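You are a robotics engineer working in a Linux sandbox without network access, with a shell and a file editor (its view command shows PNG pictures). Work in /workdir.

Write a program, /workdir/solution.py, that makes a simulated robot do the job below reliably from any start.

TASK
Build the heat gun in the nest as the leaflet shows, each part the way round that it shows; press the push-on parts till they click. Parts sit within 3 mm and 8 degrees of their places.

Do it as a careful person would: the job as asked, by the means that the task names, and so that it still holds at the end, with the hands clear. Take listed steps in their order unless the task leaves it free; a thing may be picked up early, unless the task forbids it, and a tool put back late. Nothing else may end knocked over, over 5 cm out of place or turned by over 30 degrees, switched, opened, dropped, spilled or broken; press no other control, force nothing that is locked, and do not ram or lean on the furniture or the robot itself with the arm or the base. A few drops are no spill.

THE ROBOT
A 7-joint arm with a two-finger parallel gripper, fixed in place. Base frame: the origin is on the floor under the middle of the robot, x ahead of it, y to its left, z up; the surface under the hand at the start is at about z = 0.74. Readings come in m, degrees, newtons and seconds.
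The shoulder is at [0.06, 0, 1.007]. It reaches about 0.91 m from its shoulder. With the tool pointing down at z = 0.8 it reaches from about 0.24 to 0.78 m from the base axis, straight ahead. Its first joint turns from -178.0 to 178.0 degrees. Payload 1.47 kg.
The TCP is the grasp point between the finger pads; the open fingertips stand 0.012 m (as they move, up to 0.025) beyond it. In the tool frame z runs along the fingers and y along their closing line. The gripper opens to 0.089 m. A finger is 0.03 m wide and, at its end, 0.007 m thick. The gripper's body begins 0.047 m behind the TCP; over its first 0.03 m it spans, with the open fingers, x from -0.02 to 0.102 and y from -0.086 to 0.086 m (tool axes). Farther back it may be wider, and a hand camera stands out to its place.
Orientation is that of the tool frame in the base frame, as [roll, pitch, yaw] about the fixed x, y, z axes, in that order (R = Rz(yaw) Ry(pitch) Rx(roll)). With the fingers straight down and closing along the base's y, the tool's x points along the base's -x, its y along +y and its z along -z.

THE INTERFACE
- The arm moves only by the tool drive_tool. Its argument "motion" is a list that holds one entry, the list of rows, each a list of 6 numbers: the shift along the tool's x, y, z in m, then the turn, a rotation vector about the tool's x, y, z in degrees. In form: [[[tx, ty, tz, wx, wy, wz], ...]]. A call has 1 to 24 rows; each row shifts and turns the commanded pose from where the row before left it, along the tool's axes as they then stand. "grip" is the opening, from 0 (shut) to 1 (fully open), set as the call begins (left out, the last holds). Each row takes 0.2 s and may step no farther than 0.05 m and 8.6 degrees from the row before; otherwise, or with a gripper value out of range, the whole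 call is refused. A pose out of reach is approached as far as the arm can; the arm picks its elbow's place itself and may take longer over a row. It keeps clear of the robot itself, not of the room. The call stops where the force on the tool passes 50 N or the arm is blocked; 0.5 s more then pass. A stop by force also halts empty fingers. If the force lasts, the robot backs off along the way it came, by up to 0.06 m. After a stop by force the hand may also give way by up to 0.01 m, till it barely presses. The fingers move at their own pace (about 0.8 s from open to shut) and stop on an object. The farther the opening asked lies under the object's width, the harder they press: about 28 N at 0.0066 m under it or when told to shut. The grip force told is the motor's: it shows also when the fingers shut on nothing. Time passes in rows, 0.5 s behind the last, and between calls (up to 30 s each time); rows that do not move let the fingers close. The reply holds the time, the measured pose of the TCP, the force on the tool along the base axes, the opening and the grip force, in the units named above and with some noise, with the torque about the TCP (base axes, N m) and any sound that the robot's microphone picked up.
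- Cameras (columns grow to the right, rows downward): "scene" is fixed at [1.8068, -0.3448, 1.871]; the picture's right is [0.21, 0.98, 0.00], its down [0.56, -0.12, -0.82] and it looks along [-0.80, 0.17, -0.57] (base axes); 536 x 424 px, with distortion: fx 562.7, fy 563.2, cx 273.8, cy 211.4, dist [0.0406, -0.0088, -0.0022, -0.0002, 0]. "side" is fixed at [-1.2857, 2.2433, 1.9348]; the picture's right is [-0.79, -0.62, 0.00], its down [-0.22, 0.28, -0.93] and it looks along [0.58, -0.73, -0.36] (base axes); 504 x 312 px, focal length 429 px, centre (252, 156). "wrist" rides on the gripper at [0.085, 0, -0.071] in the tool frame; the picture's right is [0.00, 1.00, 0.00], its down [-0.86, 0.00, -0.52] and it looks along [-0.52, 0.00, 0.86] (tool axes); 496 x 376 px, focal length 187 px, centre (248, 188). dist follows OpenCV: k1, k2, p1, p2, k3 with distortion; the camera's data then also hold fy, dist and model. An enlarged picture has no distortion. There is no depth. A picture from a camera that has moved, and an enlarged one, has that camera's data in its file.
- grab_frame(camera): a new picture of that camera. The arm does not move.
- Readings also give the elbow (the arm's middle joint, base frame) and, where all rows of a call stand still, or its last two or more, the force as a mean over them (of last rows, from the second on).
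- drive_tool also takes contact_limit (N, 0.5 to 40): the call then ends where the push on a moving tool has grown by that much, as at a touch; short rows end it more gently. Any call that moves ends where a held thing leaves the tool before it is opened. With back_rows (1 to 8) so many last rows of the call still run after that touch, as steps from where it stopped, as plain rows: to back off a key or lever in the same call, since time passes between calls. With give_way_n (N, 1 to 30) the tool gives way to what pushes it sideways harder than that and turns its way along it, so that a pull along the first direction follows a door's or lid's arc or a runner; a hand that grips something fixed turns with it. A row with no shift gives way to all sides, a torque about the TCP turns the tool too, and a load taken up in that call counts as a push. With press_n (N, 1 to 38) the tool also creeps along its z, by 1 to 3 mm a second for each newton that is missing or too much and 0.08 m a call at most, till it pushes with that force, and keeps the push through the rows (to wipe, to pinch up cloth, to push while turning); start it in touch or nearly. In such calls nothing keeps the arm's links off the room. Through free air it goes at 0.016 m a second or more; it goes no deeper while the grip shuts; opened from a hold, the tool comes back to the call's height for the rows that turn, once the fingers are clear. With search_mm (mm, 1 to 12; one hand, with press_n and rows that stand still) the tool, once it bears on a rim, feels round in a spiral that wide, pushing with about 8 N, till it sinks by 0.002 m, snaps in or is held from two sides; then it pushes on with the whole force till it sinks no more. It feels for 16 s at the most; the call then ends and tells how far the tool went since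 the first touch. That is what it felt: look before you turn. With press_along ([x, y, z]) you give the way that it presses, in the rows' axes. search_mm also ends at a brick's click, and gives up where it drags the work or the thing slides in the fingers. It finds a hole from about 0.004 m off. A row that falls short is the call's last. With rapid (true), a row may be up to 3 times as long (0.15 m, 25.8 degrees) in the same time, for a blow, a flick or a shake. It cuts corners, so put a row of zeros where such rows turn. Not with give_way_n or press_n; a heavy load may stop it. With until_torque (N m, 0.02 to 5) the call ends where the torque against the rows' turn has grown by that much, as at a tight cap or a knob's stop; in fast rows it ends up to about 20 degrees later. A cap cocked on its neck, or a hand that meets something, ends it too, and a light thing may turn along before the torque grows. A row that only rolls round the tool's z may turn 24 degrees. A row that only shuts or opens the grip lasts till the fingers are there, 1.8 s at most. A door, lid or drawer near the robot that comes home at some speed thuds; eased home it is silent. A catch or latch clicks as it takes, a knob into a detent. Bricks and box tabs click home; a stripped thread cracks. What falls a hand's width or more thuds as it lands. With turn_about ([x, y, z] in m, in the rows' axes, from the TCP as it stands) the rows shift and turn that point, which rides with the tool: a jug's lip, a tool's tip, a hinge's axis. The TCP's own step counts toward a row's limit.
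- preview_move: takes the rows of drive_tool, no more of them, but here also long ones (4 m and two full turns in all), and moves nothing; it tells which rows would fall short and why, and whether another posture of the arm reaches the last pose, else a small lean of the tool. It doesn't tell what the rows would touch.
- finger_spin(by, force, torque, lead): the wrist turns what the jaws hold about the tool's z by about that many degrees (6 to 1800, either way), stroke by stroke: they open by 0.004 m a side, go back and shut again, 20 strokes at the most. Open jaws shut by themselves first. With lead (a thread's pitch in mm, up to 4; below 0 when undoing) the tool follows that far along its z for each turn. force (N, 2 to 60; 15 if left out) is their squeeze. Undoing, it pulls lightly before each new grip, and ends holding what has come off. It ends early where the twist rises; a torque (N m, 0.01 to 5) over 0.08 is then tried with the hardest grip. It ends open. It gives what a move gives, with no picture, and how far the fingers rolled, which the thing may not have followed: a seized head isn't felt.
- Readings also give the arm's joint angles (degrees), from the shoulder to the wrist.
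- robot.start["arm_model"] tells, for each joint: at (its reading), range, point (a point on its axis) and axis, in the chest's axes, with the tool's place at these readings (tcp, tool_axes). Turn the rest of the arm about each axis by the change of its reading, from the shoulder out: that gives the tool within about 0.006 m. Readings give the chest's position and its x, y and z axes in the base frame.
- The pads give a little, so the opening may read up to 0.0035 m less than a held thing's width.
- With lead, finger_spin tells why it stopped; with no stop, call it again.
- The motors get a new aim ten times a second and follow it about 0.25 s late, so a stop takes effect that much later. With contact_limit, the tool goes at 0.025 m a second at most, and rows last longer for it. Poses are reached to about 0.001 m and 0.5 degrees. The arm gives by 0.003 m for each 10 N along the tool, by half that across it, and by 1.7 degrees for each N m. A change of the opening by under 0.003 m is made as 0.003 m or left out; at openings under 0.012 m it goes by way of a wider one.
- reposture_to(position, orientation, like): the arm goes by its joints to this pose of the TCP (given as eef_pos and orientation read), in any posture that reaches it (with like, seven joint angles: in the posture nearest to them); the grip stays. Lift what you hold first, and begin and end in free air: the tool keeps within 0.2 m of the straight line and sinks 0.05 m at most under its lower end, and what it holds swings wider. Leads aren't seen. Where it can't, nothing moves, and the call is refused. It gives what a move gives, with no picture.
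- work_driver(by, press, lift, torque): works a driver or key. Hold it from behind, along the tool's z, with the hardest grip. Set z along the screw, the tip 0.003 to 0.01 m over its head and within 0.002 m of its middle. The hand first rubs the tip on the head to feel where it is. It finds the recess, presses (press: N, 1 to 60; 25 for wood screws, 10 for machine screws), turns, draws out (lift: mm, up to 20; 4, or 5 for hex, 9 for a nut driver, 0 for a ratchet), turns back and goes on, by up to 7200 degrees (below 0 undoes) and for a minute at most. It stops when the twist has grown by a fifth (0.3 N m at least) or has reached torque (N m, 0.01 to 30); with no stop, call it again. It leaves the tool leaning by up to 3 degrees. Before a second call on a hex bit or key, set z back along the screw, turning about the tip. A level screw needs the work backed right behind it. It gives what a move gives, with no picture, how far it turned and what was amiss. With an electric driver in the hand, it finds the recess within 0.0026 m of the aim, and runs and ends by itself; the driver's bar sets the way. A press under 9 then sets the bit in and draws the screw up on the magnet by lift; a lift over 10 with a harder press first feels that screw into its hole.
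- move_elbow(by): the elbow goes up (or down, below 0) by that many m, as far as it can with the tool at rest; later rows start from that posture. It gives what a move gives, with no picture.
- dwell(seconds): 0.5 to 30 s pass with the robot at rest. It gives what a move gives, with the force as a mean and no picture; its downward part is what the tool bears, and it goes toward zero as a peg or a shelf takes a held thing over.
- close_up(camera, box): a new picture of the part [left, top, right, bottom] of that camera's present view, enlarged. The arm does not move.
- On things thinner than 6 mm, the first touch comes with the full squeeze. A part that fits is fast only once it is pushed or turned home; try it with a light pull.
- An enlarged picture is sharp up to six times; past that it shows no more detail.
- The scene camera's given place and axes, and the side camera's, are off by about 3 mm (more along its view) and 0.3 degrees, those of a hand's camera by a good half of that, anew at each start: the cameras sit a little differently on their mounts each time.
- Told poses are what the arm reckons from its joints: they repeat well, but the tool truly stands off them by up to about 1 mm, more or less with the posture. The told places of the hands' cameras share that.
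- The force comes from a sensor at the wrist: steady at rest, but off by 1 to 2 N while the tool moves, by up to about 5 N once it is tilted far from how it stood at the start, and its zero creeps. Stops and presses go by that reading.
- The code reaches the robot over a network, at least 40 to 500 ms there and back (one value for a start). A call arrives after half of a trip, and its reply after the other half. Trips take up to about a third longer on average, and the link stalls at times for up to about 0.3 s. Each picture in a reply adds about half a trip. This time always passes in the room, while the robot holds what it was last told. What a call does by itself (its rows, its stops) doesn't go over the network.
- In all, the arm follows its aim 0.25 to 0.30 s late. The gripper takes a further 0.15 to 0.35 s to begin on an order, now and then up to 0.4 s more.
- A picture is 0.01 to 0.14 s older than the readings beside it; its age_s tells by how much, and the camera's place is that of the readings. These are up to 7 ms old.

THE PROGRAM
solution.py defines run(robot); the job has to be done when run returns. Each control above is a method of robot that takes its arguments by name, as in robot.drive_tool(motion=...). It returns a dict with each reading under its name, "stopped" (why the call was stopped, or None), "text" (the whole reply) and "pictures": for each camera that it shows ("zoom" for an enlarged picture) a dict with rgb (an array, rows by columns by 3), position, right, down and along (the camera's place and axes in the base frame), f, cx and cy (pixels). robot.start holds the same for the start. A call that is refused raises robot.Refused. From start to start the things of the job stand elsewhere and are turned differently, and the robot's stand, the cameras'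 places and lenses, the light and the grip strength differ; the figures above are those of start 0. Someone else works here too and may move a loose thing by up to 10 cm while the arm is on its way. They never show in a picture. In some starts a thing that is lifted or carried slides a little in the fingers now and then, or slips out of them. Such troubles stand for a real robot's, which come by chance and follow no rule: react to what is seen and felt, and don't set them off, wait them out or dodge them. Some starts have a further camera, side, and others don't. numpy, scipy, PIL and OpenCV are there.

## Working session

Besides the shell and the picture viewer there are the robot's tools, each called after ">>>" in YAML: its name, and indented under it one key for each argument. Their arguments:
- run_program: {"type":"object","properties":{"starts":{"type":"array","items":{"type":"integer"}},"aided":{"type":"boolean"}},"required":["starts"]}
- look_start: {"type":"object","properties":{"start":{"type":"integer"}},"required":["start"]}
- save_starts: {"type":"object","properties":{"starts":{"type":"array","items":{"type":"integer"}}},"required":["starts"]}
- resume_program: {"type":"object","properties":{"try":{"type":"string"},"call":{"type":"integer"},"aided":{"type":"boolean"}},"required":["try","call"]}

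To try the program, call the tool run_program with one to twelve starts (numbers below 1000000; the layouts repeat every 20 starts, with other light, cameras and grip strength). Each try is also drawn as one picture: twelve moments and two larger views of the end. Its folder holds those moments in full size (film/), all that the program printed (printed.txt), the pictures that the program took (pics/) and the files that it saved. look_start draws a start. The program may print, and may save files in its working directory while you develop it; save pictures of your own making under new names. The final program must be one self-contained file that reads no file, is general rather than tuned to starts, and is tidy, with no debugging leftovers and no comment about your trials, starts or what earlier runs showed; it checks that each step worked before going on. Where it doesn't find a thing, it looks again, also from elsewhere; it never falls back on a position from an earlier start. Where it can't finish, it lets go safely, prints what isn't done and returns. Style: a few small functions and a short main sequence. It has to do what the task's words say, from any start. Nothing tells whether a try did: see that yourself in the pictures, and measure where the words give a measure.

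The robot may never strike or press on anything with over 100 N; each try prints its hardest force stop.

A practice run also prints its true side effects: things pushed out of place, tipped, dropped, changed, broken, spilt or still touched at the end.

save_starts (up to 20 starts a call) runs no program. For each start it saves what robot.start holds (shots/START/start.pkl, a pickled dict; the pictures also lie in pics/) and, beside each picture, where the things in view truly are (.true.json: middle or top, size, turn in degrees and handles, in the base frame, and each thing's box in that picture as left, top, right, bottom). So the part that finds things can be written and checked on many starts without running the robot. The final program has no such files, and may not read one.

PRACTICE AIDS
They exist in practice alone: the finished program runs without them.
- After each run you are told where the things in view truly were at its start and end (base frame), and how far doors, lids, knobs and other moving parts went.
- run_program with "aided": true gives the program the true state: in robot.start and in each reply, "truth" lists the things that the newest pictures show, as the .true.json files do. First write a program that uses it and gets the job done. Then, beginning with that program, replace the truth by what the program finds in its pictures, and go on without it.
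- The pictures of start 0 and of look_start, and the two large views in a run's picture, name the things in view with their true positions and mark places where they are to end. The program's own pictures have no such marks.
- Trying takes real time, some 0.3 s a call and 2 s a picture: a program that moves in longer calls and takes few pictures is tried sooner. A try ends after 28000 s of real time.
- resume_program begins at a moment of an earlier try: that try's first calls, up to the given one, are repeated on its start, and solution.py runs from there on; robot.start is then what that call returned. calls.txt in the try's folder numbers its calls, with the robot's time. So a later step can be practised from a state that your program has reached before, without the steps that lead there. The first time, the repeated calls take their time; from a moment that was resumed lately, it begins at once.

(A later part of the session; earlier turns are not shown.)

```bash
cd /workdir; cat src/c_vision.py src/d_planning.py
```

```text
# ---------------------------------------------------------------- vision

FLAT = (5, 5, 0, 0, 0, 5)
GROUND = pose(-500, -1000) @ np.diag([2, 2, 1, 1])
LEAST_SHARE = {"plain": 0.15, "dark": 0.4, "green": 0.3, "blue": 0.05, "red": 0.4, "brown": 0.04, "yellow": 0.4}


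def chroma(rgb):
    level = np.log(cv2.GaussianBlur(rgb.astype(np.float32), (0, 0), 1) + 4)
    return level[..., ::2] - level[..., 1:2]


def sample(image, uv, mode=cv2.INTER_LINEAR):
    """The image's values at a 2-D array of pixel positions."""
    return cv2.remap(image, uv.astype(np.float32), None, mode)


def camera_pose(picture):
    T = np.eye(4)
    T[:3] = np.transpose([picture["right"], picture["down"], picture["along"], np.multiply(picture["position"], 1000)])
    return pose(*unpose(T))


class View:
    """A wrist picture with its camera's pose, its edges, and the shapes and poses of the fingers and their load."""

    def __init__(self, picture, mount, wood, fingers, *load):
        self.rgb, self.wood, self.fingers, self.load = picture["rgb"], wood, fingers, load
        self.f, self.centre = picture["f"], np.array([picture["cx"], picture["cy"]]) - 0.5
        self.camera = camera_pose(picture) @ mount
        image = cv2.GaussianBlur(self.rgb.astype(np.float32), (0, 0), 1.0)
        self.gx, self.gy = (cv2.Sobel(image, cv2.CV_32F, i, 1 - i, scale=1 / 8) for i in (1, 0))
        self.level = cv2.GaussianBlur(image, (0, 0), 2.0) + 25
        self.grain = float(np.median(norm((self.gx / self.level)[::4, ::4], axis=2))) + 0.001

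    @property
    def eye(self):
        return self.camera[:3, 3]

    def project(self, points):
        q = apply(inv(self.camera), points)
        return self.f * q[..., :2] / np.maximum(q[..., 2:], 1) + self.centre

    def inside(self, uv, margin=3):
        return ((uv > margin) & (uv < np.array(self.rgb.shape[1::-1]) - margin)).all(-1)

    def tint(self, colour):
        """The pixels of a colour; "table" for the table's own, "plain" for other greys and whites."""
        off = chroma(self.rgb) - self.wood
        red, blue = off[..., 0] + 0.05, off[..., 1] - 0.13
        table = norm(off, axis=2) < 0.05
        plain = ~table & (np.abs(red) < 0.2) & (np.abs(blue + 0.05) < 0.3)
        light = (self.level[..., 1] - 25) / np.percentile(self.rgb[..., 1], 90)
        smooth = norm(np.hypot(self.gx, self.gy) / self.level, axis=2) < 0.04 + 3 * self.grain
        return {"table": table & smooth & (light > 0.3), "plain": plain, "dark": (light < np.where(table, 0.3, 0.55)) & (np.abs(red) < 0.35),
                "green": (red < -0.35) & (blue < -0.2),
                "blue": blue > 0.25, "red": red > 0.45, "brown": red > 0.3, "yellow": (blue < -0.6) & (red > -0.05) & (red < 0.45)}[colour].astype(np.float32)

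    def silhouette(self, shape, T):
        mask = np.zeros(self.rgb.shape[:2], np.uint8)
        for solid in placed(T, *shape.solids):
            uv = np.clip(self.project(solid), -9000, 9000).round().astype(np.int32)
            if (apply(inv(self.camera), solid)[:, 2] > 0).any():
                cv2.fillConvexPoly(mask, cv2.convexHull(uv), 1)
        return mask

    def seen(self, shape, T, others=(), most=900):
        """The shape's edge points that show in this picture, and their edges' normals there."""
        p, t = shape.outline(apply(inv(T), self.eye))
        p, t = apply(T, p), t @ T[:3, :3].T
        keep = np.flatnonzero(self.inside(self.project(p)))
        keep = keep[::len(keep) // most + 1]
        for other, U in [self.fingers, *[entry for entry in (*self.load, *others) if entry[0] is not shape], (shape, T)]:
            if len(keep):
                keep = keep[~other.hides(apply(inv(U), p[keep]), apply(inv(U), self.eye))]
        p, t = p[keep], t[keep]
        return p, unit(self.project(p + 0.1 * t) - self.project(p))[:, ::-1] * [1, -1]

    def shows(self, shape, T):
        return self.inside(self.project(apply(T, shape.edges[::9, 0]))).any()

    def edge_offsets(self, uv, normal, sigma):
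        """How far along each normal the picture's nearest edge lies (pixels), and how sure that is."""
        steps = np.arange(-int(2.5 * sigma) - 2, int(2.5 * sigma) + 3.0)
        line = uv[:, None] + steps[:, None] * normal[:, None]
        level = np.maximum(sample(self.level, uv[:, None]), 25)
        gx, gy = sample(self.gx, line) / level, sample(self.gy, line) / level
        nx, ny = normal[:, 0, None, None], normal[:, 1, None, None]
        g = np.maximum(norm(gx * nx + gy * ny, axis=2) - norm(gx * ny - gy * nx, axis=2), 0)
        left, mid, right = g[:, :-2], g[:, 1:-1], g[:, 2:]
        peak = (mid > left) & (mid >= right)
        at = steps[1:-1] + peak * 0.5 * (right - left) / np.maximum(2 * mid - left - right, 1e-9)
        w = peak * mid ** 2 / (mid ** 2 + (4 * self.grain) ** 2) * np.sqrt(mid / (mid + 0.03)) * np.exp(-0.5 * (at / sigma) ** 2)
        total = w.sum(1)
        return (w * at).sum(1) / (total + 1e-9), total / (total + 0.15)

    def edge_maps(self, spread):
        """For eight directions of the normal, how near a good edge each pixel is."""
        maps, size = [], 2 * int(spread) + 1
        table = cv2.GaussianBlur(cv2.medianBlur(self.tint("table"), 5), (0, 0), 1.5)
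        gx, gy = self.gx / self.level, self.gy / self.level
        tx, ty = (cv2.Sobel(table, cv2.CV_32F, i, 1 - i, scale=1 / 8) for i in (1, 0))
        for a in np.arange(8) * np.pi / 8:
            g = np.maximum(norm(gx * np.cos(a) + gy * np.sin(a), axis=2) - 2 * norm(gx * np.sin(a) - gy * np.cos(a), axis=2), 0)
            border = np.maximum(np.abs(tx * np.cos(a) + ty * np.sin(a)) - 2 * np.abs(tx * np.sin(a) - ty * np.cos(a)), 0)
            g = (g ** 2 / (g ** 2 + (4 * self.grain) ** 2 + 0.015 ** 2) + 3 * border).astype(np.float32)
            maps.append(cv2.blur(cv2.dilate(g, np.ones((size, size))), (size, size)))
        return np.array(maps)


def edge_equations(view, shape, T, reach, others, *frames):
    """Normal equations for small motions of the shape in the given frames, and how well each edge point is matched."""
    p, normal = view.seen(shape, T, others)
    if len(p) < 3:
        return np.zeros((6 * len(frames),) * 2), np.zeros(6 * len(frames)), np.zeros(len(p))
    q = apply(inv(view.camera), p)
    offset, weight = view.edge_offsets(view.project(p), normal, np.clip(reach * view.f / np.median(q[:, 2]), 0.8, 30))
    push = np.c_[normal, -(normal * q[:, :2]).sum(1) / q[:, 2]] @ view.camera[:3, :3].T
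    J = np.hstack([np.c_[push @ F[:3, :3], np.radians(np.cross(p - F[:3, 3], push)) @ F[:3, :3]] for F in frames])
    weighted = J.T * weight / (0.3 + reach) ** 2
    return weighted @ J, weighted @ (offset * q[:, 2] / view.f), weight


def reaches(first):
    """Shrinking distances within which an edge is looked for."""
    return [*np.geomspace(first, 0.15, 4 + int(2.5 * np.log(first / 0.15))), 0.15]


def fit(shape, T, views, slack=FLAT, reach=2, others=(), axes=np.eye(4)):
    """Moves the shape onto the edges in the views, by about `slack` along and about the axes. Gives the pose and a score."""
    stiffness, moved = (np.array(slack) + 1e-4) ** -2, np.zeros(6)
    for reach in reaches(reach):
        frame = pose(*apply(T, shape.centre), *unpose(axes)[3:])
        H, b, weights = np.diag(stiffness), -stiffness * moved, []
        for view in views:
            dH, db, weight = edge_equations(view, shape, T, reach, others, frame)
            depth = np.r_[0.008 * apply(inv(frame), view.eye), 0, 0, 0]
            trust = inv(np.eye(6) + dH @ (np.outer(depth, depth) + np.diag([0.1] * 3 + [5 / shape.radius] * 3) ** 2))
            H, b, weights = H + trust @ dH, b + trust @ db, np.r_[weights, weight]
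        step = np.linalg.solve(H, b)
        T, moved = frame @ pose(*step) @ inv(frame) @ T, moved + step
    return T, weights.sum() / (len(weights) + 5)


def locate(shape, T, views, slack, loose, others, axes):
    """Like fit, but also tries poses within the `loose` slack. The farther off one lies, the better it has to suit the views."""
    def merit(U, score):
        return score - 0.06 * norm(unpose(inv(frame) @ U @ inv(T) @ frame) / loose)

    frame, wide = pose(*apply(T, shape.centre), *unpose(axes)[3:]), np.eye(3)[np.array(loose[:3]) > 1.5]
    U, score = fit(shape, T, views, slack, 1.5, others, axes)
    best = merit(U, score) + 0.025, U, score
    for reach, shift in (2.5, 0 * X), (6, 0 * X), *[(1.5, shift) for shift in (*wide, *-wide)]:
        if best[2] < 0.62:
            U, score = fit(shape, pose(*axes[:3, :3] @ (0.6 * shift * loose[:3])) @ T, views, loose, reach, others, axes)
            best = max(best, (merit(U, score), U, score), key=lambda entry: entry[0])
    return best[1:]


def match(view, shape, T, others):
    """How much of the shape's edges the view bears out."""
    weights = edge_equations(view, shape, T, 0.2, others, T)[2]
    return weights.sum() / (len(weights) + 5)


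def calibrate(shape, T, views, finger_views):
    """Finds how the camera truly sits on the hand, from views of one fixed thing and of the fingers."""
    stiffness, moved, mount = np.array([5, 5, 10, .05, .05, 5, 2, 2, 2, .2, .2, .2]) ** -2, np.zeros(12), pose()
    for reach in reaches(3) + [0.15] * 2:
        H, b = np.diag(stiffness), -stiffness * moved
        for view in views:
            dH, db, _ = edge_equations(view, shape, T, reach, (), T, view.camera)
            H, b = H + dH, b + db
        for view in finger_views:
            dH, db, _ = edge_equations(view, *view.fingers, reach, (), view.camera)
            H[6:, 6:], b[6:] = H[6:, 6:] + dH, b[6:] + db
        step = np.linalg.solve(H, b)
        T, mount, moved = T @ pose(*step[:6]), mount @ pose(*-step[6:]), moved + step
        for view in views + finger_views:
            view.camera = view.camera @ pose(*-step[6:])
    return T, mount


def lying_poses(thing, rests, spot):
    """The thing on a surface point, in each of these rests and turned every way that looks different."""
    for rest in rests:
        upright = abs(rest[2, 2]) > 0.99
        step = 15 if upright and thing.turns == ROUND else min(7.5, 750 / thing.shape.radius)
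        for yaw in np.arange(0, 360 / thing.turns if upright else 360, step):
            yield pose(*spot, rz=yaw) @ rest


def search(thing, view, poses, radius, others=()):
    """The best fit of a thing in a view, from any of these poses shifted by up to `radius`. Gives the pose and a score."""
    shape, pitch = thing.shape, max(1.5, min(7, thing.shape.radius / 20), radius / 40)
    steps = np.arange(-radius, radius + pitch, pitch)
    shifts = grid(steps, steps)
    shifts = shifts[norm(shifts, axis=1) <= radius]
    maps = view.edge_maps(0.5 * pitch * view.f / norm(view.eye - poses[0][:3, 3]))
    tint, ranked = view.tint(thing.colour), []
    inner = np.concatenate([0.6 * s.mean(0) + 0.4 * s[::len(s) // 4] for s in shape.solids])
    inner = inner[::len(inner) // 30 + 1]
    for T in poses:
        p, normal = view.seen(shape, T, most=250)
        p, bins = p[::len(p) // 70 + 1], np.round(np.arctan2(normal[:, 1], normal[:, 0]) * 8 / np.pi).astype(int)[::len(p) // 70 + 1] % 8
        edges = sum(sample(maps[k], view.project(p[bins == k, None] + shifts), cv2.INTER_NEAREST).sum(0) for k in set(bins))
        colour = sample(tint, view.project(apply(T, inner)[:, None] + shifts), cv2.INTER_NEAREST).mean(0)
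        merit = edges / (len(p) + 5) * np.minimum(1, 0.3 + 2.5 * colour)
        ranked.append((merit.max(), pose(*shifts[merit.argmax()]) @ T, colour[merit.argmax()]))
    ranked.sort(key=lambda entry: -entry[0])
    fits = [fit(shape, T, [view], FLAT, 0.8 * pitch, others) for _, T, colour in ranked[:5] if colour > 0.03]
    for T, _ in sorted(fits, key=lambda found: found[1])[-1:]:
        fits.append(fit(shape, about(apply(T, shape.middle), pose(rz=180)) @ T, [view], FLAT, 0.8 * pitch, others))
    fits = [(T, score) for T, score in fits if colour_share(thing, T, view) > LEAST_SHARE[thing.colour]]
    return max(fits, key=lambda found: found[1], default=(None, 0))


def recognise(part, view, rests, spot, radius, others):
    """Searches for a part in each of these rests, and takes the one that accounts for most edges."""
    def support(T, score):
        return score and score * np.sqrt(len(view.seen(part.shape, T, others, most=9999)[0]))
    return max([search(part, view, list(lying_poses(part, [rest], spot)), radius, others) for rest in rests], key=lambda found: support(*found))


def colour_share(thing, T, view):
    """How much of the thing's silhouette has its main colour."""
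    mask = view.silhouette(thing.shape, T) > view.silhouette(*view.fingers)
    return view.tint(thing.colour)[mask].sum() / (mask.sum() + 1)


def wood_colour(views):
    """The chroma of the table top: the commonest among the pale, warm pixels."""
    colours = np.concatenate([chroma(view.rgb)[::6, ::6][view.rgb[::6, ::6, 1] > 90] for view in views])
    colour = np.median(colours[colours[:, 0] > colours[:, 1] + 0.08], axis=0)
    for radius in 0.1, 0.05, 0.03:
        colour = np.median(colours[norm(colours - colour, axis=1) < radius], axis=0)
    return colour


def grown(mask, radius):
    """A mask of ground cells, widened by a radius, or narrowed if that is negative."""
    if radius < 0:
        return ~grown(~mask, -radius)
    return cv2.distanceTransform((~mask).astype(np.uint8), cv2.DIST_L2, 5) * GROUND[0, 0] <= radius


def ground(views, level, known, colour=None):
    """The ground cells that any view shows, past the known things, in a colour or at all."""
    cells = False
    for view in views:
        hidden = sum(view.silhouette(*entry) for entry in [*known, view.fingers])
        rim = 2 * int(5 * view.f / (view.eye[2] - level)) + 3
        shown = (cv2.dilate(hidden, np.ones((rim, rim))) == 0) * (view.tint(colour) if colour else np.float32(1))
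        lens = np.c_[view.f * np.eye(3, 2), np.r_[view.centre, 1]]
        to_pixels = lens @ (inv(view.camera) @ pose(z=level) @ GROUND)[:3, [0, 1, 3]]
        cells |= cv2.warpPerspective(shown, to_pixels, (800, 1000), flags=cv2.INTER_LINEAR | cv2.WARP_INVERSE_MAP) > 0.7
    return cells


def table_top(views, level):
    """The ground cells within the table's outline."""
    bare = grown(grown(ground(views, level, [], "table"), -15), 15)
    return cv2.fillConvexPoly(np.zeros(bare.shape, np.uint8), cv2.convexHull(cv2.findNonZero(bare.astype(np.uint8))), 1) > 0


def unknown_cells(views, level, known):
    """The ground cells, amid the bare table, that something unknown covers in all views."""
    bare = grown(grown(ground(views, level, known, "table"), -6), 6)
    return grown(grown(bare, 70), -74) & ground(views, level, known) & ~bare


def patches(cells, level):
    """The middles and radii of the solid patches among some ground cells, the largest first."""
    count, labels = cv2.connectedComponents(grown(grown(cells, -5), 5).astype(np.uint8))
    found = [apply(pose(z=level) @ GROUND, np.c_[np.argwhere(labels == i)[:, ::-1], np.zeros((labels == i).sum())]) for i in range(1, count)]
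    return [(p.mean(0), norm(p - p.mean(0), axis=1).max()) for p in sorted(found, key=len, reverse=True) if len(p) > 25]


# ---------------------------------------------------------------- planning

DOWN = pose(rx=180)
MARGINS = np.array([0.5, 1, 2, 4, 7])
Move = namedtuple("Move", "merit source grasp width spread goal short")
NO_MOVE = Move(-np.inf, *[None] * 6)


def skeleton(solid, step):
    """Points along a convex solid's edges."""
    return np.r_[solid, [edge[0] for edge in hull_edges(ConvexHull(solid), step)]]


FINGER = np.r_[np.concatenate([skeleton(solid, step) for solid, step in zip(finger_solids(0)[::2], (3, 2.2, 4, 9))]) - finger_tip(0) * Z,
               grid(np.linspace(-8, 8, 5), (10.5,), (-8.3,))]
BODY = np.r_[grid(np.linspace(-22, 22, 7), np.linspace(-52, 52, 11), (-44,)),
             skeleton(np.r_[box(-22, 22, -52, 52, -50, -44), box(-36, 36, -58, 58, -120, -110)], 20),
             skeleton(lathe((48, -110), (52, -290), sides=8), 30), skeleton(box(68, 112, -20, 20, -108, -58), 12),
             skeleton(box(30, 80, -9, 9, -125, -85), 20)]


def hand(gap):
    """Points on the hand at an opening, in the tool's frame."""
    return np.concatenate([*paired(FINGER + [0, gap / 2, finger_tip(gap)]), BODY])


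def open_gap(width, spread):
    return max(width + 2 * spread, 12.6)


class Relief:
    """A height map of the things around a place, in layers that are widened by each of MARGINS."""
    CELL, SIZE = 0.5, 1200

    def __init__(self, place, floor, things):
        self.corner = place[:2] - self.CELL * self.SIZE / 2
        height, layers = np.full((self.SIZE, self.SIZE), floor, np.float32), []
        for shape, T in things:
            for solid, planes in zip(placed(T, *shape.solids), shape.faces):
                self.add(height, solid, planes @ inv(T))
        for cells in np.diff(np.r_[0, MARGINS]) / self.CELL:
            height = cv2.dilate(height, cv2.getStructuringElement(cv2.MORPH_ELLIPSE, (2 * int(cells) + 1,) * 2))
            layers.append(height)
        self.layers = np.array(layers)

    def add(self, height, solid, planes):
        cells = np.clip((solid[:, :2] - self.corner) / self.CELL + 0.5, 0, self.SIZE - 1).astype(int)
        (i0, j0), (i1, j1) = cells.min(0), cells.max(0) + 1
        x, y = self.corner[0] + self.CELL * np.arange(i0, i1)[:, None], self.corner[1] + self.CELL * np.arange(j0, j1)
        top, bottom = np.inf, -np.inf
        for a, b, c, d in planes:
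            if c > -1e-4:
                top = np.minimum(top, -(a * x + b * y + d) / max(c, 1e-4))
            else:
                bottom = np.maximum(bottom, -(a * x + b * y + d) / c)
        height[i0:i1, j0:j1] = np.maximum(height[i0:i1, j0:j1], np.where(top >= bottom, top, 0))

    def overlap(self, tool, points, shifts=np.zeros((1, 3))):
        """How deep the tool's points sink into each layer (columns), for each shift along the tool's axes (rows)."""
        points, shifts = apply(tool, points), shifts @ tool[:3, :3].T
        points = points[points[:, 2] + shifts[:, 2].min() < self.layers[-1, ::4, ::4].max() + 5]
        if not len(points):
            return np.full((len(shifts), len(MARGINS)), -5.0)
        cells = ((points[:, 1::-1] - self.corner[::-1]) / self.CELL).astype(np.float32) + (shifts[:, None, 1::-1] / self.CELL).astype(np.float32)
        heights = [(sample(layer, cells, cv2.INTER_NEAREST) - points[:, 2].astype(np.float32)).max(1) for layer in self.layers]
        return np.transpose(heights) - shifts[:, 2:]


def posture(tool, shoulder):
    """The tool's lean (two rotation-vector parts) and its twist, both seen from the shoulder's bearing."""
    local = pose(rz=-bearing(tool[:3, 3] - shoulder)) @ tool @ DOWN
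    (xx, yx, zx), (xy, yy, zy), (_, _, zz) = local[:3, :3]
    lean = np.degrees(np.arctan2(np.hypot(zx, zy), zz)) / (np.hypot(zx, zy) + 1e-12)
    return np.array([-zy * lean, zx * lean, bearing((xx + yy, xy - yx))])


def from_posture(place, lean_and_twist, shoulder):
    rx, ry, twist = lean_and_twist
    return pose(*place, rz=bearing(place - shoulder)) @ pose(rx=rx, ry=ry) @ pose(rz=twist) @ DOWN


def strain(tool, shoulder):
    """How awkward a tool pose is for the arm; infinite if it is out of reach or the wrist would flip there."""
    along, flange = tool[:3, 2], apply(tool, [0, 0, -247]) - shoulder
    out = unit(flange * [1, 1, 0])
    ahead = unit(out - (out @ along) * along)
    wrist = flange - 76 * ahead
    stretch = norm(wrist)
    if along[2] > -0.42 or stretch > 642 or wrist @ out < 85:
        return np.inf
    pitch = np.arcsin(wrist[2] / stretch) - np.arccos((351 ** 2 + stretch ** 2 - 298 ** 2) / (2 * 351 * stretch)) - 0.22
    bend = (np.cos(pitch) * out + np.sin(pitch) * Z) @ ahead
    sideways, outward, twist = posture(tool, shoulder)
    if bend < 0.12 or abs(twist) > 168 - 0.9 * abs(sideways):
        return np.inf
    return 0.06 * np.hypot(sideways, outward) + 0.003 * abs(twist) + 0.001 * max(0, stretch - 595) ** 2 + 4 * max(0, 0.45 - bend)


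def pinches(part, width, turned, patch):
    """The shifts that bring a tool, turned like this, over a hold's faces, and how well each would hold."""
    points, centre, tip = apply(inv(turned), patch), apply(inv(turned), part.shape.centre), finger_tip(width)
    x, z = points[:, 0], points[:, 2]
    reach = (np.ptp(x) + 22) // 4
    shifts = grid(x.mean() + 2 * np.arange(-reach, reach + 1), (0,), z.min() - tip + np.r_[3:18:1.0, 18:32:2.0])
    across, behind = 15 - np.abs(x - shifts[:, :1]), tip - 1.5 + shifts[:, 2:] - z
    depth = np.minimum(np.minimum(across, behind), np.minimum(37 - behind, (across + behind - 2) * 0.7))
    touch = (depth > 0.3) / np.maximum((depth > 0.3).sum(1, keepdims=True), 1)
    middle = touch @ points
    span = np.sqrt(12 * np.maximum(touch @ (points ** 2).sum(1) - (middle ** 2).sum(1), 0))
    depth = depth.max(1)
    quality = (np.minimum(depth, 10) - 3 * np.maximum(3 - depth, 0) + 0.3 * np.minimum(span, 22)
               - 0.04 * norm(middle - centre, axis=1) - 0.03 * np.abs(middle[:, 0] - shifts[:, 0]))
    return shifts[depth > 1.5], quality[depth > 1.5]


def pick_cost(relief, own, tool, width, shifts):
    """For each shift, the cost of closing the fingers there, and how far they can stand off the part before."""
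    shut, spreads, costs = relief.overlap(tool, hand(width), shifts), np.array([6, 2.5]), []
    for spread in spreads:
        opened = hand(open_gap(width, spread))
        clear = (np.maximum(shut, relief.overlap(tool, opened, shifts)) < -1.2) & (own.overlap(tool, opened, shifts)[:, 1:2] < -0.8)
        costs.append(np.where(clear, 5 / MARGINS + 3 / spread, np.inf).min(1))
    return np.min(costs, 0), spreads[np.argmin(costs, 0)]


def release_cost(relief, tool, width, shifts, path, drop):
    """For each shift, the cost of coming in by the path and letting go at most `drop` higher, and how much higher."""
    states = [(tool, open_gap(width, 2)), (tool, width), *[(pose(*offset) @ tool, width) for offset in path]]
    short = np.maximum(np.max([relief.overlap(T, hand(gap), shifts) for T, gap in states], axis=0) + 0.8, 0)
    costs = np.where(short <= drop, 0.7 * short + 2.5 / MARGINS, np.inf)
    return costs.min(1), short[np.arange(len(short)), costs.argmin(1)]


def plan_move(part, goals, here, there, shoulder, path=(), drop=0):
    """The best grasp that takes a part from where it is to one of the goals, given the reliefs at both ends."""
    def options(poses, tool):
        costs = [(strain(T @ tool, shoulder) + 8 * abs(T[2] @ tool[:, 1]), i) for i, T in enumerate(poses)
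                 if T[2] @ tool[:, 2] < -0.42 and abs(T[2] @ tool[:, 1]) < 0.3]
        return [(cost, poses[i]) for cost, i in sorted(costs) if cost < np.inf]

    own, best = Relief(part.centre, 0, [(part.shape, part.pose)]), NO_MOVE
    sources, ways = [part.pose @ T for T in part.alike], []
    for (width, frame, patch), tilt, flip in product(part.holds, range(0, 360, 10), (0, 180)):
        turned = frame @ pose(ry=tilt) @ pose(rz=flip)
        middle = turned @ pose(*apply(inv(turned) @ frame, patch.mean(0)))
        ends = options(goals, middle)
        starts = ends and options(sources, middle)
        if starts:
            ways.append((starts[0][0] + ends[0][0], width, turned, apply(frame, patch), starts, ends))
    for rank, (_, width, turned, patch, starts, ends) in enumerate(sorted(ways, key=lambda way: way[0])):
        if best.width and rank > 30:
            break
        shifts, quality = pinches(part, width, turned, patch)
        level = min([source @ turned for source in sources], key=lambda tool: abs(tool[2, 1]) + tool[2, 2] / 9)
        quality[own.overlap(level, hand(width + 3), shifts)[:, 0] > -0.8] = -np.inf
        for (end, goal), (start, source) in product(ends[:3], starts[::len(starts) // 13 + 1]):
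            keep = np.flatnonzero(quality - start - end - 2 > best.merit)
            if len(keep):
                cost, short = release_cost(there, goal @ turned, width, shifts[keep], path, drop)
                merit = quality[keep] - start - end - cost
                good = merit - 1.5 > best.merit
                keep, merit, short = keep[good], merit[good], short[good]
            if len(keep):
                cost, spread = pick_cost(here, own, source @ turned, width, shifts[keep])
                i = np.argmax(merit - cost)
                move = Move(merit[i] - cost[i], source, turned @ pose(*shifts[keep[i]]), width, spread[i], goal, short[i])
                if move.merit > best.merit and max(strain(pose(z=z) @ T @ move.grasp, shoulder) for T in (source, goal) for z in (0, 110)) < np.inf:
                    best = move
    return best
```

```bash
cd /workdir; cat src/e_arm.py src/f_finding.py
```

```text
# ---------------------------------------------------------------- the arm

CAMERA = np.array([85, 0, -72])
FULL_GAP = 88.8


class Trouble(Exception):
    """A step did not go as planned."""


class Hopeless(Exception):
    """The job can't be finished."""


class Lost(Trouble):
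    """A thing is not where it was thought to be."""

    def __init__(self, thing):
        super().__init__(f"the {thing.name} is not where it was")
        self.thing = thing


def between(a, b, step):
    """Poses on the straight way from a to b, b included."""
    move = unpose(inv(a) @ b)
    count = int(max(norm(move[:3]) / step, norm(move[3:]) / 7.5)) + 1
    return [a @ pose(*move * (i + 1) / count) for i in range(count)]


class Arm:
    """The robot's controls in terms of poses. `load` is the part in the fingers and `held` its pose in the tool's frame."""

    def __init__(self, robot):
        self.robot, self.reply, self.lens = robot, robot.start, robot.start["pictures"]["wrist"]
        self.shoulder = np.multiply(robot.start["chest position"], 1000) + 60 * X
        self.aim, self.camera = self.tool, inv(self.tool) @ camera_pose(self.lens)
        self.mount, self.wood, self.load, self.held, self.clicked = pose(), None, None, pose(), False

    @property
    def tool(self):
        turn = Rotation.from_euler("xyz", self.reply["orientation"], degrees=True)
        return pose(*np.multiply(self.reply["eef_pos"], 1000), *turn.as_rotvec(degrees=True))

    @property
    def gap(self):
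        return 1000 * self.reply["finger_gap"]

    @property
    def force(self):
        return np.array(self.reply["contact_force"])

    def twist_posture(self):
        """The present posture, its twist counted the way round that the wrist is wound."""
        rx, ry, twist = posture(self.tool, self.shoulder)
        wound = abs(twist) > 140 and twist * self.reply["joint angles"][6] > 0
        return np.array([rx, ry, twist - 360 * np.sign(twist) * wound])

    def drive(self, poses, **options):
        """One call through the poses. The commanded pose is tracked, and drawn toward the measured one."""
        way = [self.aim, *poses]
        rows = [(unpose(inv(a) @ b) / [1000, 1000, 1000, 1, 1, 1]).tolist() for a, b in zip(way, way[1:])]
        try:
            self.reply = self.robot.drive_tool(motion=[rows], **options)
        except self.robot.Refused as refusal:
            raise Trouble(f"a move was refused: {refusal}") from None
        self.clicked |= "click" in self.reply["text"] or "snap" in self.reply["text"]
        off = unpose(inv(way[-1]) @ self.tool)
        if self.reply["stopped"] or norm(self.force) < 4:
            self.aim = way[-1] @ pose(*off * (1 if self.reply["stopped"] or norm(off) > 2 else 0.35))
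        else:
            self.aim = way[-1]
        if self.load and ("left the tool" in self.reply["text"] or self.gap < 1.5):
            raise Lost(self.load)
        return not self.reply["stopped"] and not ("out of reach" in self.reply["text"] and norm(off) > 3)

    def follow(self, poses, **options):
        """Drives the tool through the poses; False if it was stopped on the way."""
        return all(self.drive(poses[i:i + 24], **options) for i in range(0, len(poses), 24))

    def line(self, goal, step=40, **options):
        return self.follow(between(self.aim, goal, step), **options)

    def settle(self, goal, way):
        """Goes to a pose, and comes in again while the tool stands too far off it across the way."""
        self.line(goal, 3)
        for side in X, Y, -X, -Y:
            if norm(np.cross(apply(goal, 25 * Z) - apply(self.tool, 25 * Z), way)) < 0.4:
                break
            self.follow([pose(*1.5 * np.cross(way, side + Z) - 1.5 * way) @ goal, pose(*-way) @ goal, goal])

    def press(self, way, force, **options):
        """Pushes along a direction with a force."""
        self.drive([self.aim] * 4, press_n=force, press_along=(way @ self.tool[:3, :3]).tolist(), **options)
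        self.aim = self.tool

    def press_home(self, way, forces):
        """Pushes harder and harder till a click is heard, then eases off. As the arm gives outward, a downward push aims inward."""
        way = unit(way + 0.45 * way[2] * unit((self.tool[:3, 3] - self.shoulder) * [1, 1, 0]))
        for force in forces:
            if not self.clicked:
                self.press(way, force)
        if not self.clicked and max(forces) > 30:
            self.line(pose(*4 * way) @ self.aim, 0.4, contact_limit=5)
        self.press(way, 1)

    def unwind(self):
        """Brings the upper arm, which winds up over many moves, back to its middle. The tool has to hang free and straight."""
        joints = self.reply["joint angles"]
        like = [bearing(self.tool[:3, 3] - self.shoulder), 0, 0, joints[3], 0, joints[5], 0]
        with suppress(self.robot.Refused):
            self.reply = self.robot.reposture_to(position=self.reply["eef_pos"], orientation=self.reply["orientation"], like=like)
        self.aim = self.tool

    def grip(self, gap):
        self.drive([self.aim], grip=min(1, float(gap) / FULL_GAP))

    def view(self, point=None, size=None):
        """A picture, enlarged to `size` around a point if one is given."""
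        frame, centre = np.array(self.lens["rgb"].shape[1::-1]), np.array([self.lens["cx"], self.lens["cy"]])
        half = frame / 2
        if point is not None:
            q = apply(inv(self.tool @ self.camera), point)
            half = half * np.clip(self.lens["f"] * size * norm(q) / q[2] ** 2 / frame[1], 1 / 6, 1)
            centre = centre + self.lens["f"] * q[:2] / q[2]
        centre = np.clip(centre, half, frame - half)
        picture = self.robot.close_up(camera="wrist", box=[*map(float, centre - half), *map(float, centre + half)])["pictures"]["zoom"]
        tool = camera_pose(picture) @ inv(self.camera)
        load = [(self.load.shape, tool @ self.held)] if self.load else []
        return View(picture, self.mount, self.wood, (finger_shape(round(self.gap, 1)), tool), *load)


# ---------------------------------------------------------------- finding things

TILES = (310, 270), (530, 330), (760, 360)
HEADROOM = 108
SURE = 0.36


class Bench:
    """The table, what is known of the things on it, and the ways to look at them."""

    def __init__(self, arm):
        self.arm, self.table, self.top = arm, 740, None
        self.leaflet, self.nest, self.rack = fixtures()
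        self.parts = gun_parts()
        self.things = {thing.name: thing for thing in [self.leaflet, self.nest, self.rack, *self.parts]}

    def known(self, *but):
        """Shapes and poses of all that has been found and is not in the hand."""
        return [(thing.shape, thing.pose) for thing in self.things.values() if thing.pose is not None and thing not in (self.arm.load, *but)]

    def shift(self, thing, T):
        """Gives a thing a new pose; the parts that are seated on it follow."""
        for part in self.parts:
            if part.seated and part.base == thing.name:
                self.shift(part, T @ inv(thing.pose) @ part.pose)
        thing.pose = T

    def seat(self, part):
        """The part's place on its base, as that stands now."""
        base = self.things[part.base]
        return base.pose @ inv(base.seat) @ part.seat

    def relief(self, place, *but):
        return Relief(place, self.table, self.known(*but))

    def bulk(self):
        """Points on the hand and on what it holds, in the tool's frame."""
        load = [apply(self.arm.held, self.arm.load.shape.corners)] if self.arm.load else []
        return np.concatenate([hand(self.arm.gap), *load])

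    def raised(self, tool):
        """The pose, lifted till it clears all that lies on the table."""
        return pose(z=max(0, self.table + HEADROOM - apply(tool, self.bulk())[:, 2].min())) @ tool

    def leaflet_room(self, tool):
        if self.leaflet.pose is None:
            return np.inf
        planes = self.leaflet.shape.faces[-1] @ inv(self.leaflet.pose)
        return (apply(tool, self.bulk()) @ planes[:, :3].T + planes[:, 3]).max(1).min()

    def route(self, goal, farthest):
        """Poses that lead up, round the shoulder at no more than a distance, and down to the goal."""
        shoulder, ends = self.arm.shoulder, []
        for tool, lean_and_twist in (self.arm.tool, self.arm.twist_posture()), (goal, posture(goal, self.arm.shoulder)):
            arm = self.raised(tool)[:3, 3] - shoulder
            ends.append(np.r_[min(norm(arm[:2]), farthest), bearing(arm), arm[2], lean_and_twist])
        change = np.abs(ends[1] - ends[0])
        count = int(max(norm(change[:3] * [1, 10, 1]) / 36, (change[1] + norm(change[3:])) / 7.2)) + 2
        arc = [self.raised(from_posture(shoulder + apply(pose(rz=azimuth), [r, 0, z]), rest, shoulder))
               for r, azimuth, z, *rest in np.linspace(*ends, count)]
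        keys = [self.arm.aim, self.raised(self.arm.aim), *arc, self.raised(goal), goal]
        return [T for a, b in zip(keys, keys[1:]) for T in between(a, b, 40)]

    def travel(self, goal, gap=None):
        options = {"grip": min(1, float(gap) / FULL_GAP)} if gap else {}
        routes = [self.route(goal, farthest) for farthest in (900, 600, 520, 440)]
        if not self.arm.follow(max(routes, key=lambda route: min(25, *map(self.leaflet_room, route))), **options):
            raise Trouble("the arm was stopped on its way")

    def straighten(self):
        """Unwinds the arm, high over the table, if it has wound up."""
        if abs(self.arm.reply["joint angles"][2]) > 50:
            out = unit((self.arm.tool[:3, 3] - self.arm.shoulder) * [1, 1, 0])
            self.travel(from_posture(np.r_[(self.arm.shoulder + 400 * out)[:2], self.table + 300], (0, 0, 0), self.arm.shoulder))
            self.arm.unwind()

    def overlook(self, point, twists=(0, 60, -60, 120, -120), height=200):
        """Brings the camera over a point of the table."""
        def cost(tool):
            return strain(self.raised(tool), self.arm.shoulder) + max(0, 30 - self.leaflet_room(self.raised(tool)))
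        tools = [from_posture(np.r_[point[:2], self.table], (0, lean, twist), self.arm.shoulder) for lean in (0, 15, -15, -30) for twist in twists]
        tools = [pose(*height * unit(Z - aslant * tool[:3, 2])) @ tool @ pose(*-CAMERA) for tool in tools for aslant in (0, 9)]
        self.travel(self.raised(min(tools, key=cost)), FULL_GAP)

    def scan(self, shift=0):
        """Wide views and enlarged tiles of the whole table."""
        views = []
        self.straighten()
        for azimuth in np.arange(90, -91, -30) * np.sign(bearing(self.arm.tool[:3, 3] - self.arm.shoulder) + 0.1) + shift:
            station = pose(*self.arm.shoulder[:2], self.table, rz=azimuth)
            self.travel(station @ pose(580, 0, 430, ry=-25) @ DOWN @ pose(*-CAMERA), FULL_GAP)
            views.append([self.arm.view(), *[self.arm.view(apply(station, r * X), size) for r, size in TILES]])
        wide, tiles = [row[0] for row in views], [tile for row in views for tile in row[1:]]
        self.arm.wood = wood_colour(tiles)
        for view in wide + tiles:
            view.wood = self.arm.wood
        self.top = table_top(tiles, self.table)
        return wide, tiles

    def on_table(self, point, margin=0):
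        column, row = np.clip(apply(inv(GROUND), point)[:2], 0, np.array(self.top.shape[::-1]) - 1).astype(int)
        return grown(self.top, -margin - 1)[row, column]

    def free_spots(self, part):
        """Places on the table with room around them, the handiest first."""
        taken = ~self.top.astype(bool) * np.uint8(1)
        for shape, T in *self.known(part), (MUZZLE_ROOM, self.nest.pose):
            cv2.fillConvexPoly(taken, cv2.convexHull(apply(inv(GROUND) @ T, shape.corners)[:, :2].astype(np.int32)), 1)
        room = cv2.distanceTransform(1 - taken, cv2.DIST_L2, 5)[::5, ::5].T.ravel() * GROUND[0, 0]
        spots = apply(pose(z=self.table) @ GROUND, grid(range(0, taken.shape[1], 5), range(0, taken.shape[0], 5)))
        merit = (np.minimum(room, part.shape.radius + 60) - 0.15 * np.abs(norm((spots - self.arm.shoulder)[:, :2], axis=1) - 420)
                 - 0.03 * norm(spots - part.centre, axis=1))
        merit[room < 0.7 * part.shape.radius + 20] = -np.inf
        while merit.max() > -np.inf:
            yield spots[merit.argmax()]
            merit[norm(spots - spots[merit.argmax()], axis=1) < 100] = -np.inf

    def spots(self, views):
        """Where the views show something on the table that is not known yet."""
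        return patches(unknown_cells(views, self.table, self.known()), self.table)

    def find_large(self, thing, wide, tiles):
        """Looks for a large thing around the patches of its colour."""
        found = []
        for spot, _ in patches(ground(tiles, self.table, self.known(), thing.colour) & self.top, self.table)[:4]:
            view = min(wide, key=lambda view: norm(view.eye - spot))
            rough, first = recognise(thing, view, thing.rests[:1], spot, 0.9 * thing.shape.radius, self.known())
            if rough is not None and self.on_table(apply(rough, thing.shape.centre)):
                for reach in 5, 10:
                    T, score = fit(thing.shape, rough, [tile for tile in tiles if tile.shows(thing.shape, rough)] or [view], FLAT, reach, self.known())
                    found.append((T, 0.3 * first + 0.7 * score))
        T, score = max(found, key=lambda entry: entry[1], default=(None, 0))
        thing.pose = T if score > SURE else None

    def find_rack(self, wide, tiles):
        """Looks for the rack with the parts that it holds."""
        load = [solid for name, place in RACK_PLACES.items() for solid in placed(place, *self.things[name].shape.solids)]
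        full = Thing("full rack", "brown", Shape(self.rack.shape.solids[0], *load, bulk=self.rack.shape.solids[1:], step=2.5))
        self.find_large(full, wide, tiles)
        if full.pose is not None:
            self.rack.pose = full.pose
            for name, place in RACK_PLACES.items():
                self.things[name].pose = full.pose @ place

    def calibrate(self):
        """Measures the nest, the table's height and the camera's mount."""
        views, finger_views = [], []
        for twist in 120, 40, -40, -120:
            self.overlook(self.nest.centre, [twist], 230)
            views += [self.arm.view(apply(self.nest.pose, point), 130) for point in ([25, 0, -25], [139, 0, -25], [60, -155, -25])]
            finger_views.append(self.arm.view(self.arm.tool[:3, 3], 90))
        self.nest.pose, self.arm.mount = calibrate(self.nest.shape, self.nest.pose, views, finger_views)
        self.table = self.nest.pose[2, 3] - NEST_HEIGHT

    def identify(self, spots, every_rest):
        """Looks closely at each spot and shares the spots out among the missing parts."""
        missing = [part for part in self.parts if part.pose is None]
        found = []
        for spot, radius in sorted(spots, key=lambda entry: bearing(entry[0])):
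            self.overlook(spot)
            view = self.arm.view(spot, 2 * radius + 70)
            if any(norm(other - spot) < radius + 15 for other, _ in self.spots([view])):
                found.append([recognise(part, view, part.rests[:None if every_rest or part.origin is not None else 1], spot, radius + 10, self.known())
                              for part in missing])
        if found:
            for i, j in zip(*linear_sum_assignment([[score ** 2 for _, score in row] for row in found], maximize=True)):
                if found[i][j][1] > SURE:
                    missing[j].pose = found[i][j][0]

    def look_around(self, part, hint):
        """Looks for a missing part at and around a pose."""
        middle = apply(hint, part.shape.centre)
        self.overlook(middle, height=200 + part.shape.radius)
        close, wide = self.arm.view(middle, 2 * part.shape.radius + 70), self.arm.view(middle, 2 * part.shape.radius + 240)
        T, score = search(part, close, [about(middle, pose(rz=yaw)) @ hint for yaw in range(-30, 31, 6)], 25, self.known())
        if score > 1.3 * SURE:
            part.pose = T
        elif part.shape.radius > 100:
            self.find_large(part, [wide], [wide])
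        else:
            self.identify(self.spots([wide]), every_rest=True)

    def find_again(self, part, hints):
        """Looks for a part near the poses where it was last known, and else all over the table."""
        was, part.pose = part.pose, None
        try:
            for hint in was, *hints:
                if part.pose is None:
                    self.look_around(part, hint)
            if part.pose is None:
                self.survey()
        finally:
            found, part.pose = part.pose, was
        part.seated = part.seated and norm(apply(found, part.shape.centre) - part.centre) < 12
        self.shift(part, found)

    def find_missing(self, shift, every_rest):
        wide, tiles = self.scan(shift)
        for thing in self.leaflet, self.nest, self.things["lower half"], self.things["upper half"]:
            if thing.pose is None:
                self.find_large(thing, wide, tiles)
        if self.rack.pose is None:
            self.find_rack(wide, tiles)
        if self.leaflet.pose is not None and self.nest.pose is not None:
            if np.allclose(self.arm.mount, pose()):
                self.calibrate()
            self.identify(self.spots(tiles), every_rest)

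    def survey(self):
        """Finds whatever is missing, looking again from other places if need be."""
        for shift in 0, 15, -8:
            with suppress(Trouble):
                self.find_missing(shift, every_rest=shift < 0)
            missing = [name for name, thing in self.things.items() if thing.pose is None]
            if not missing:
                return
        raise Hopeless("not found: " + ", ".join(missing))
```

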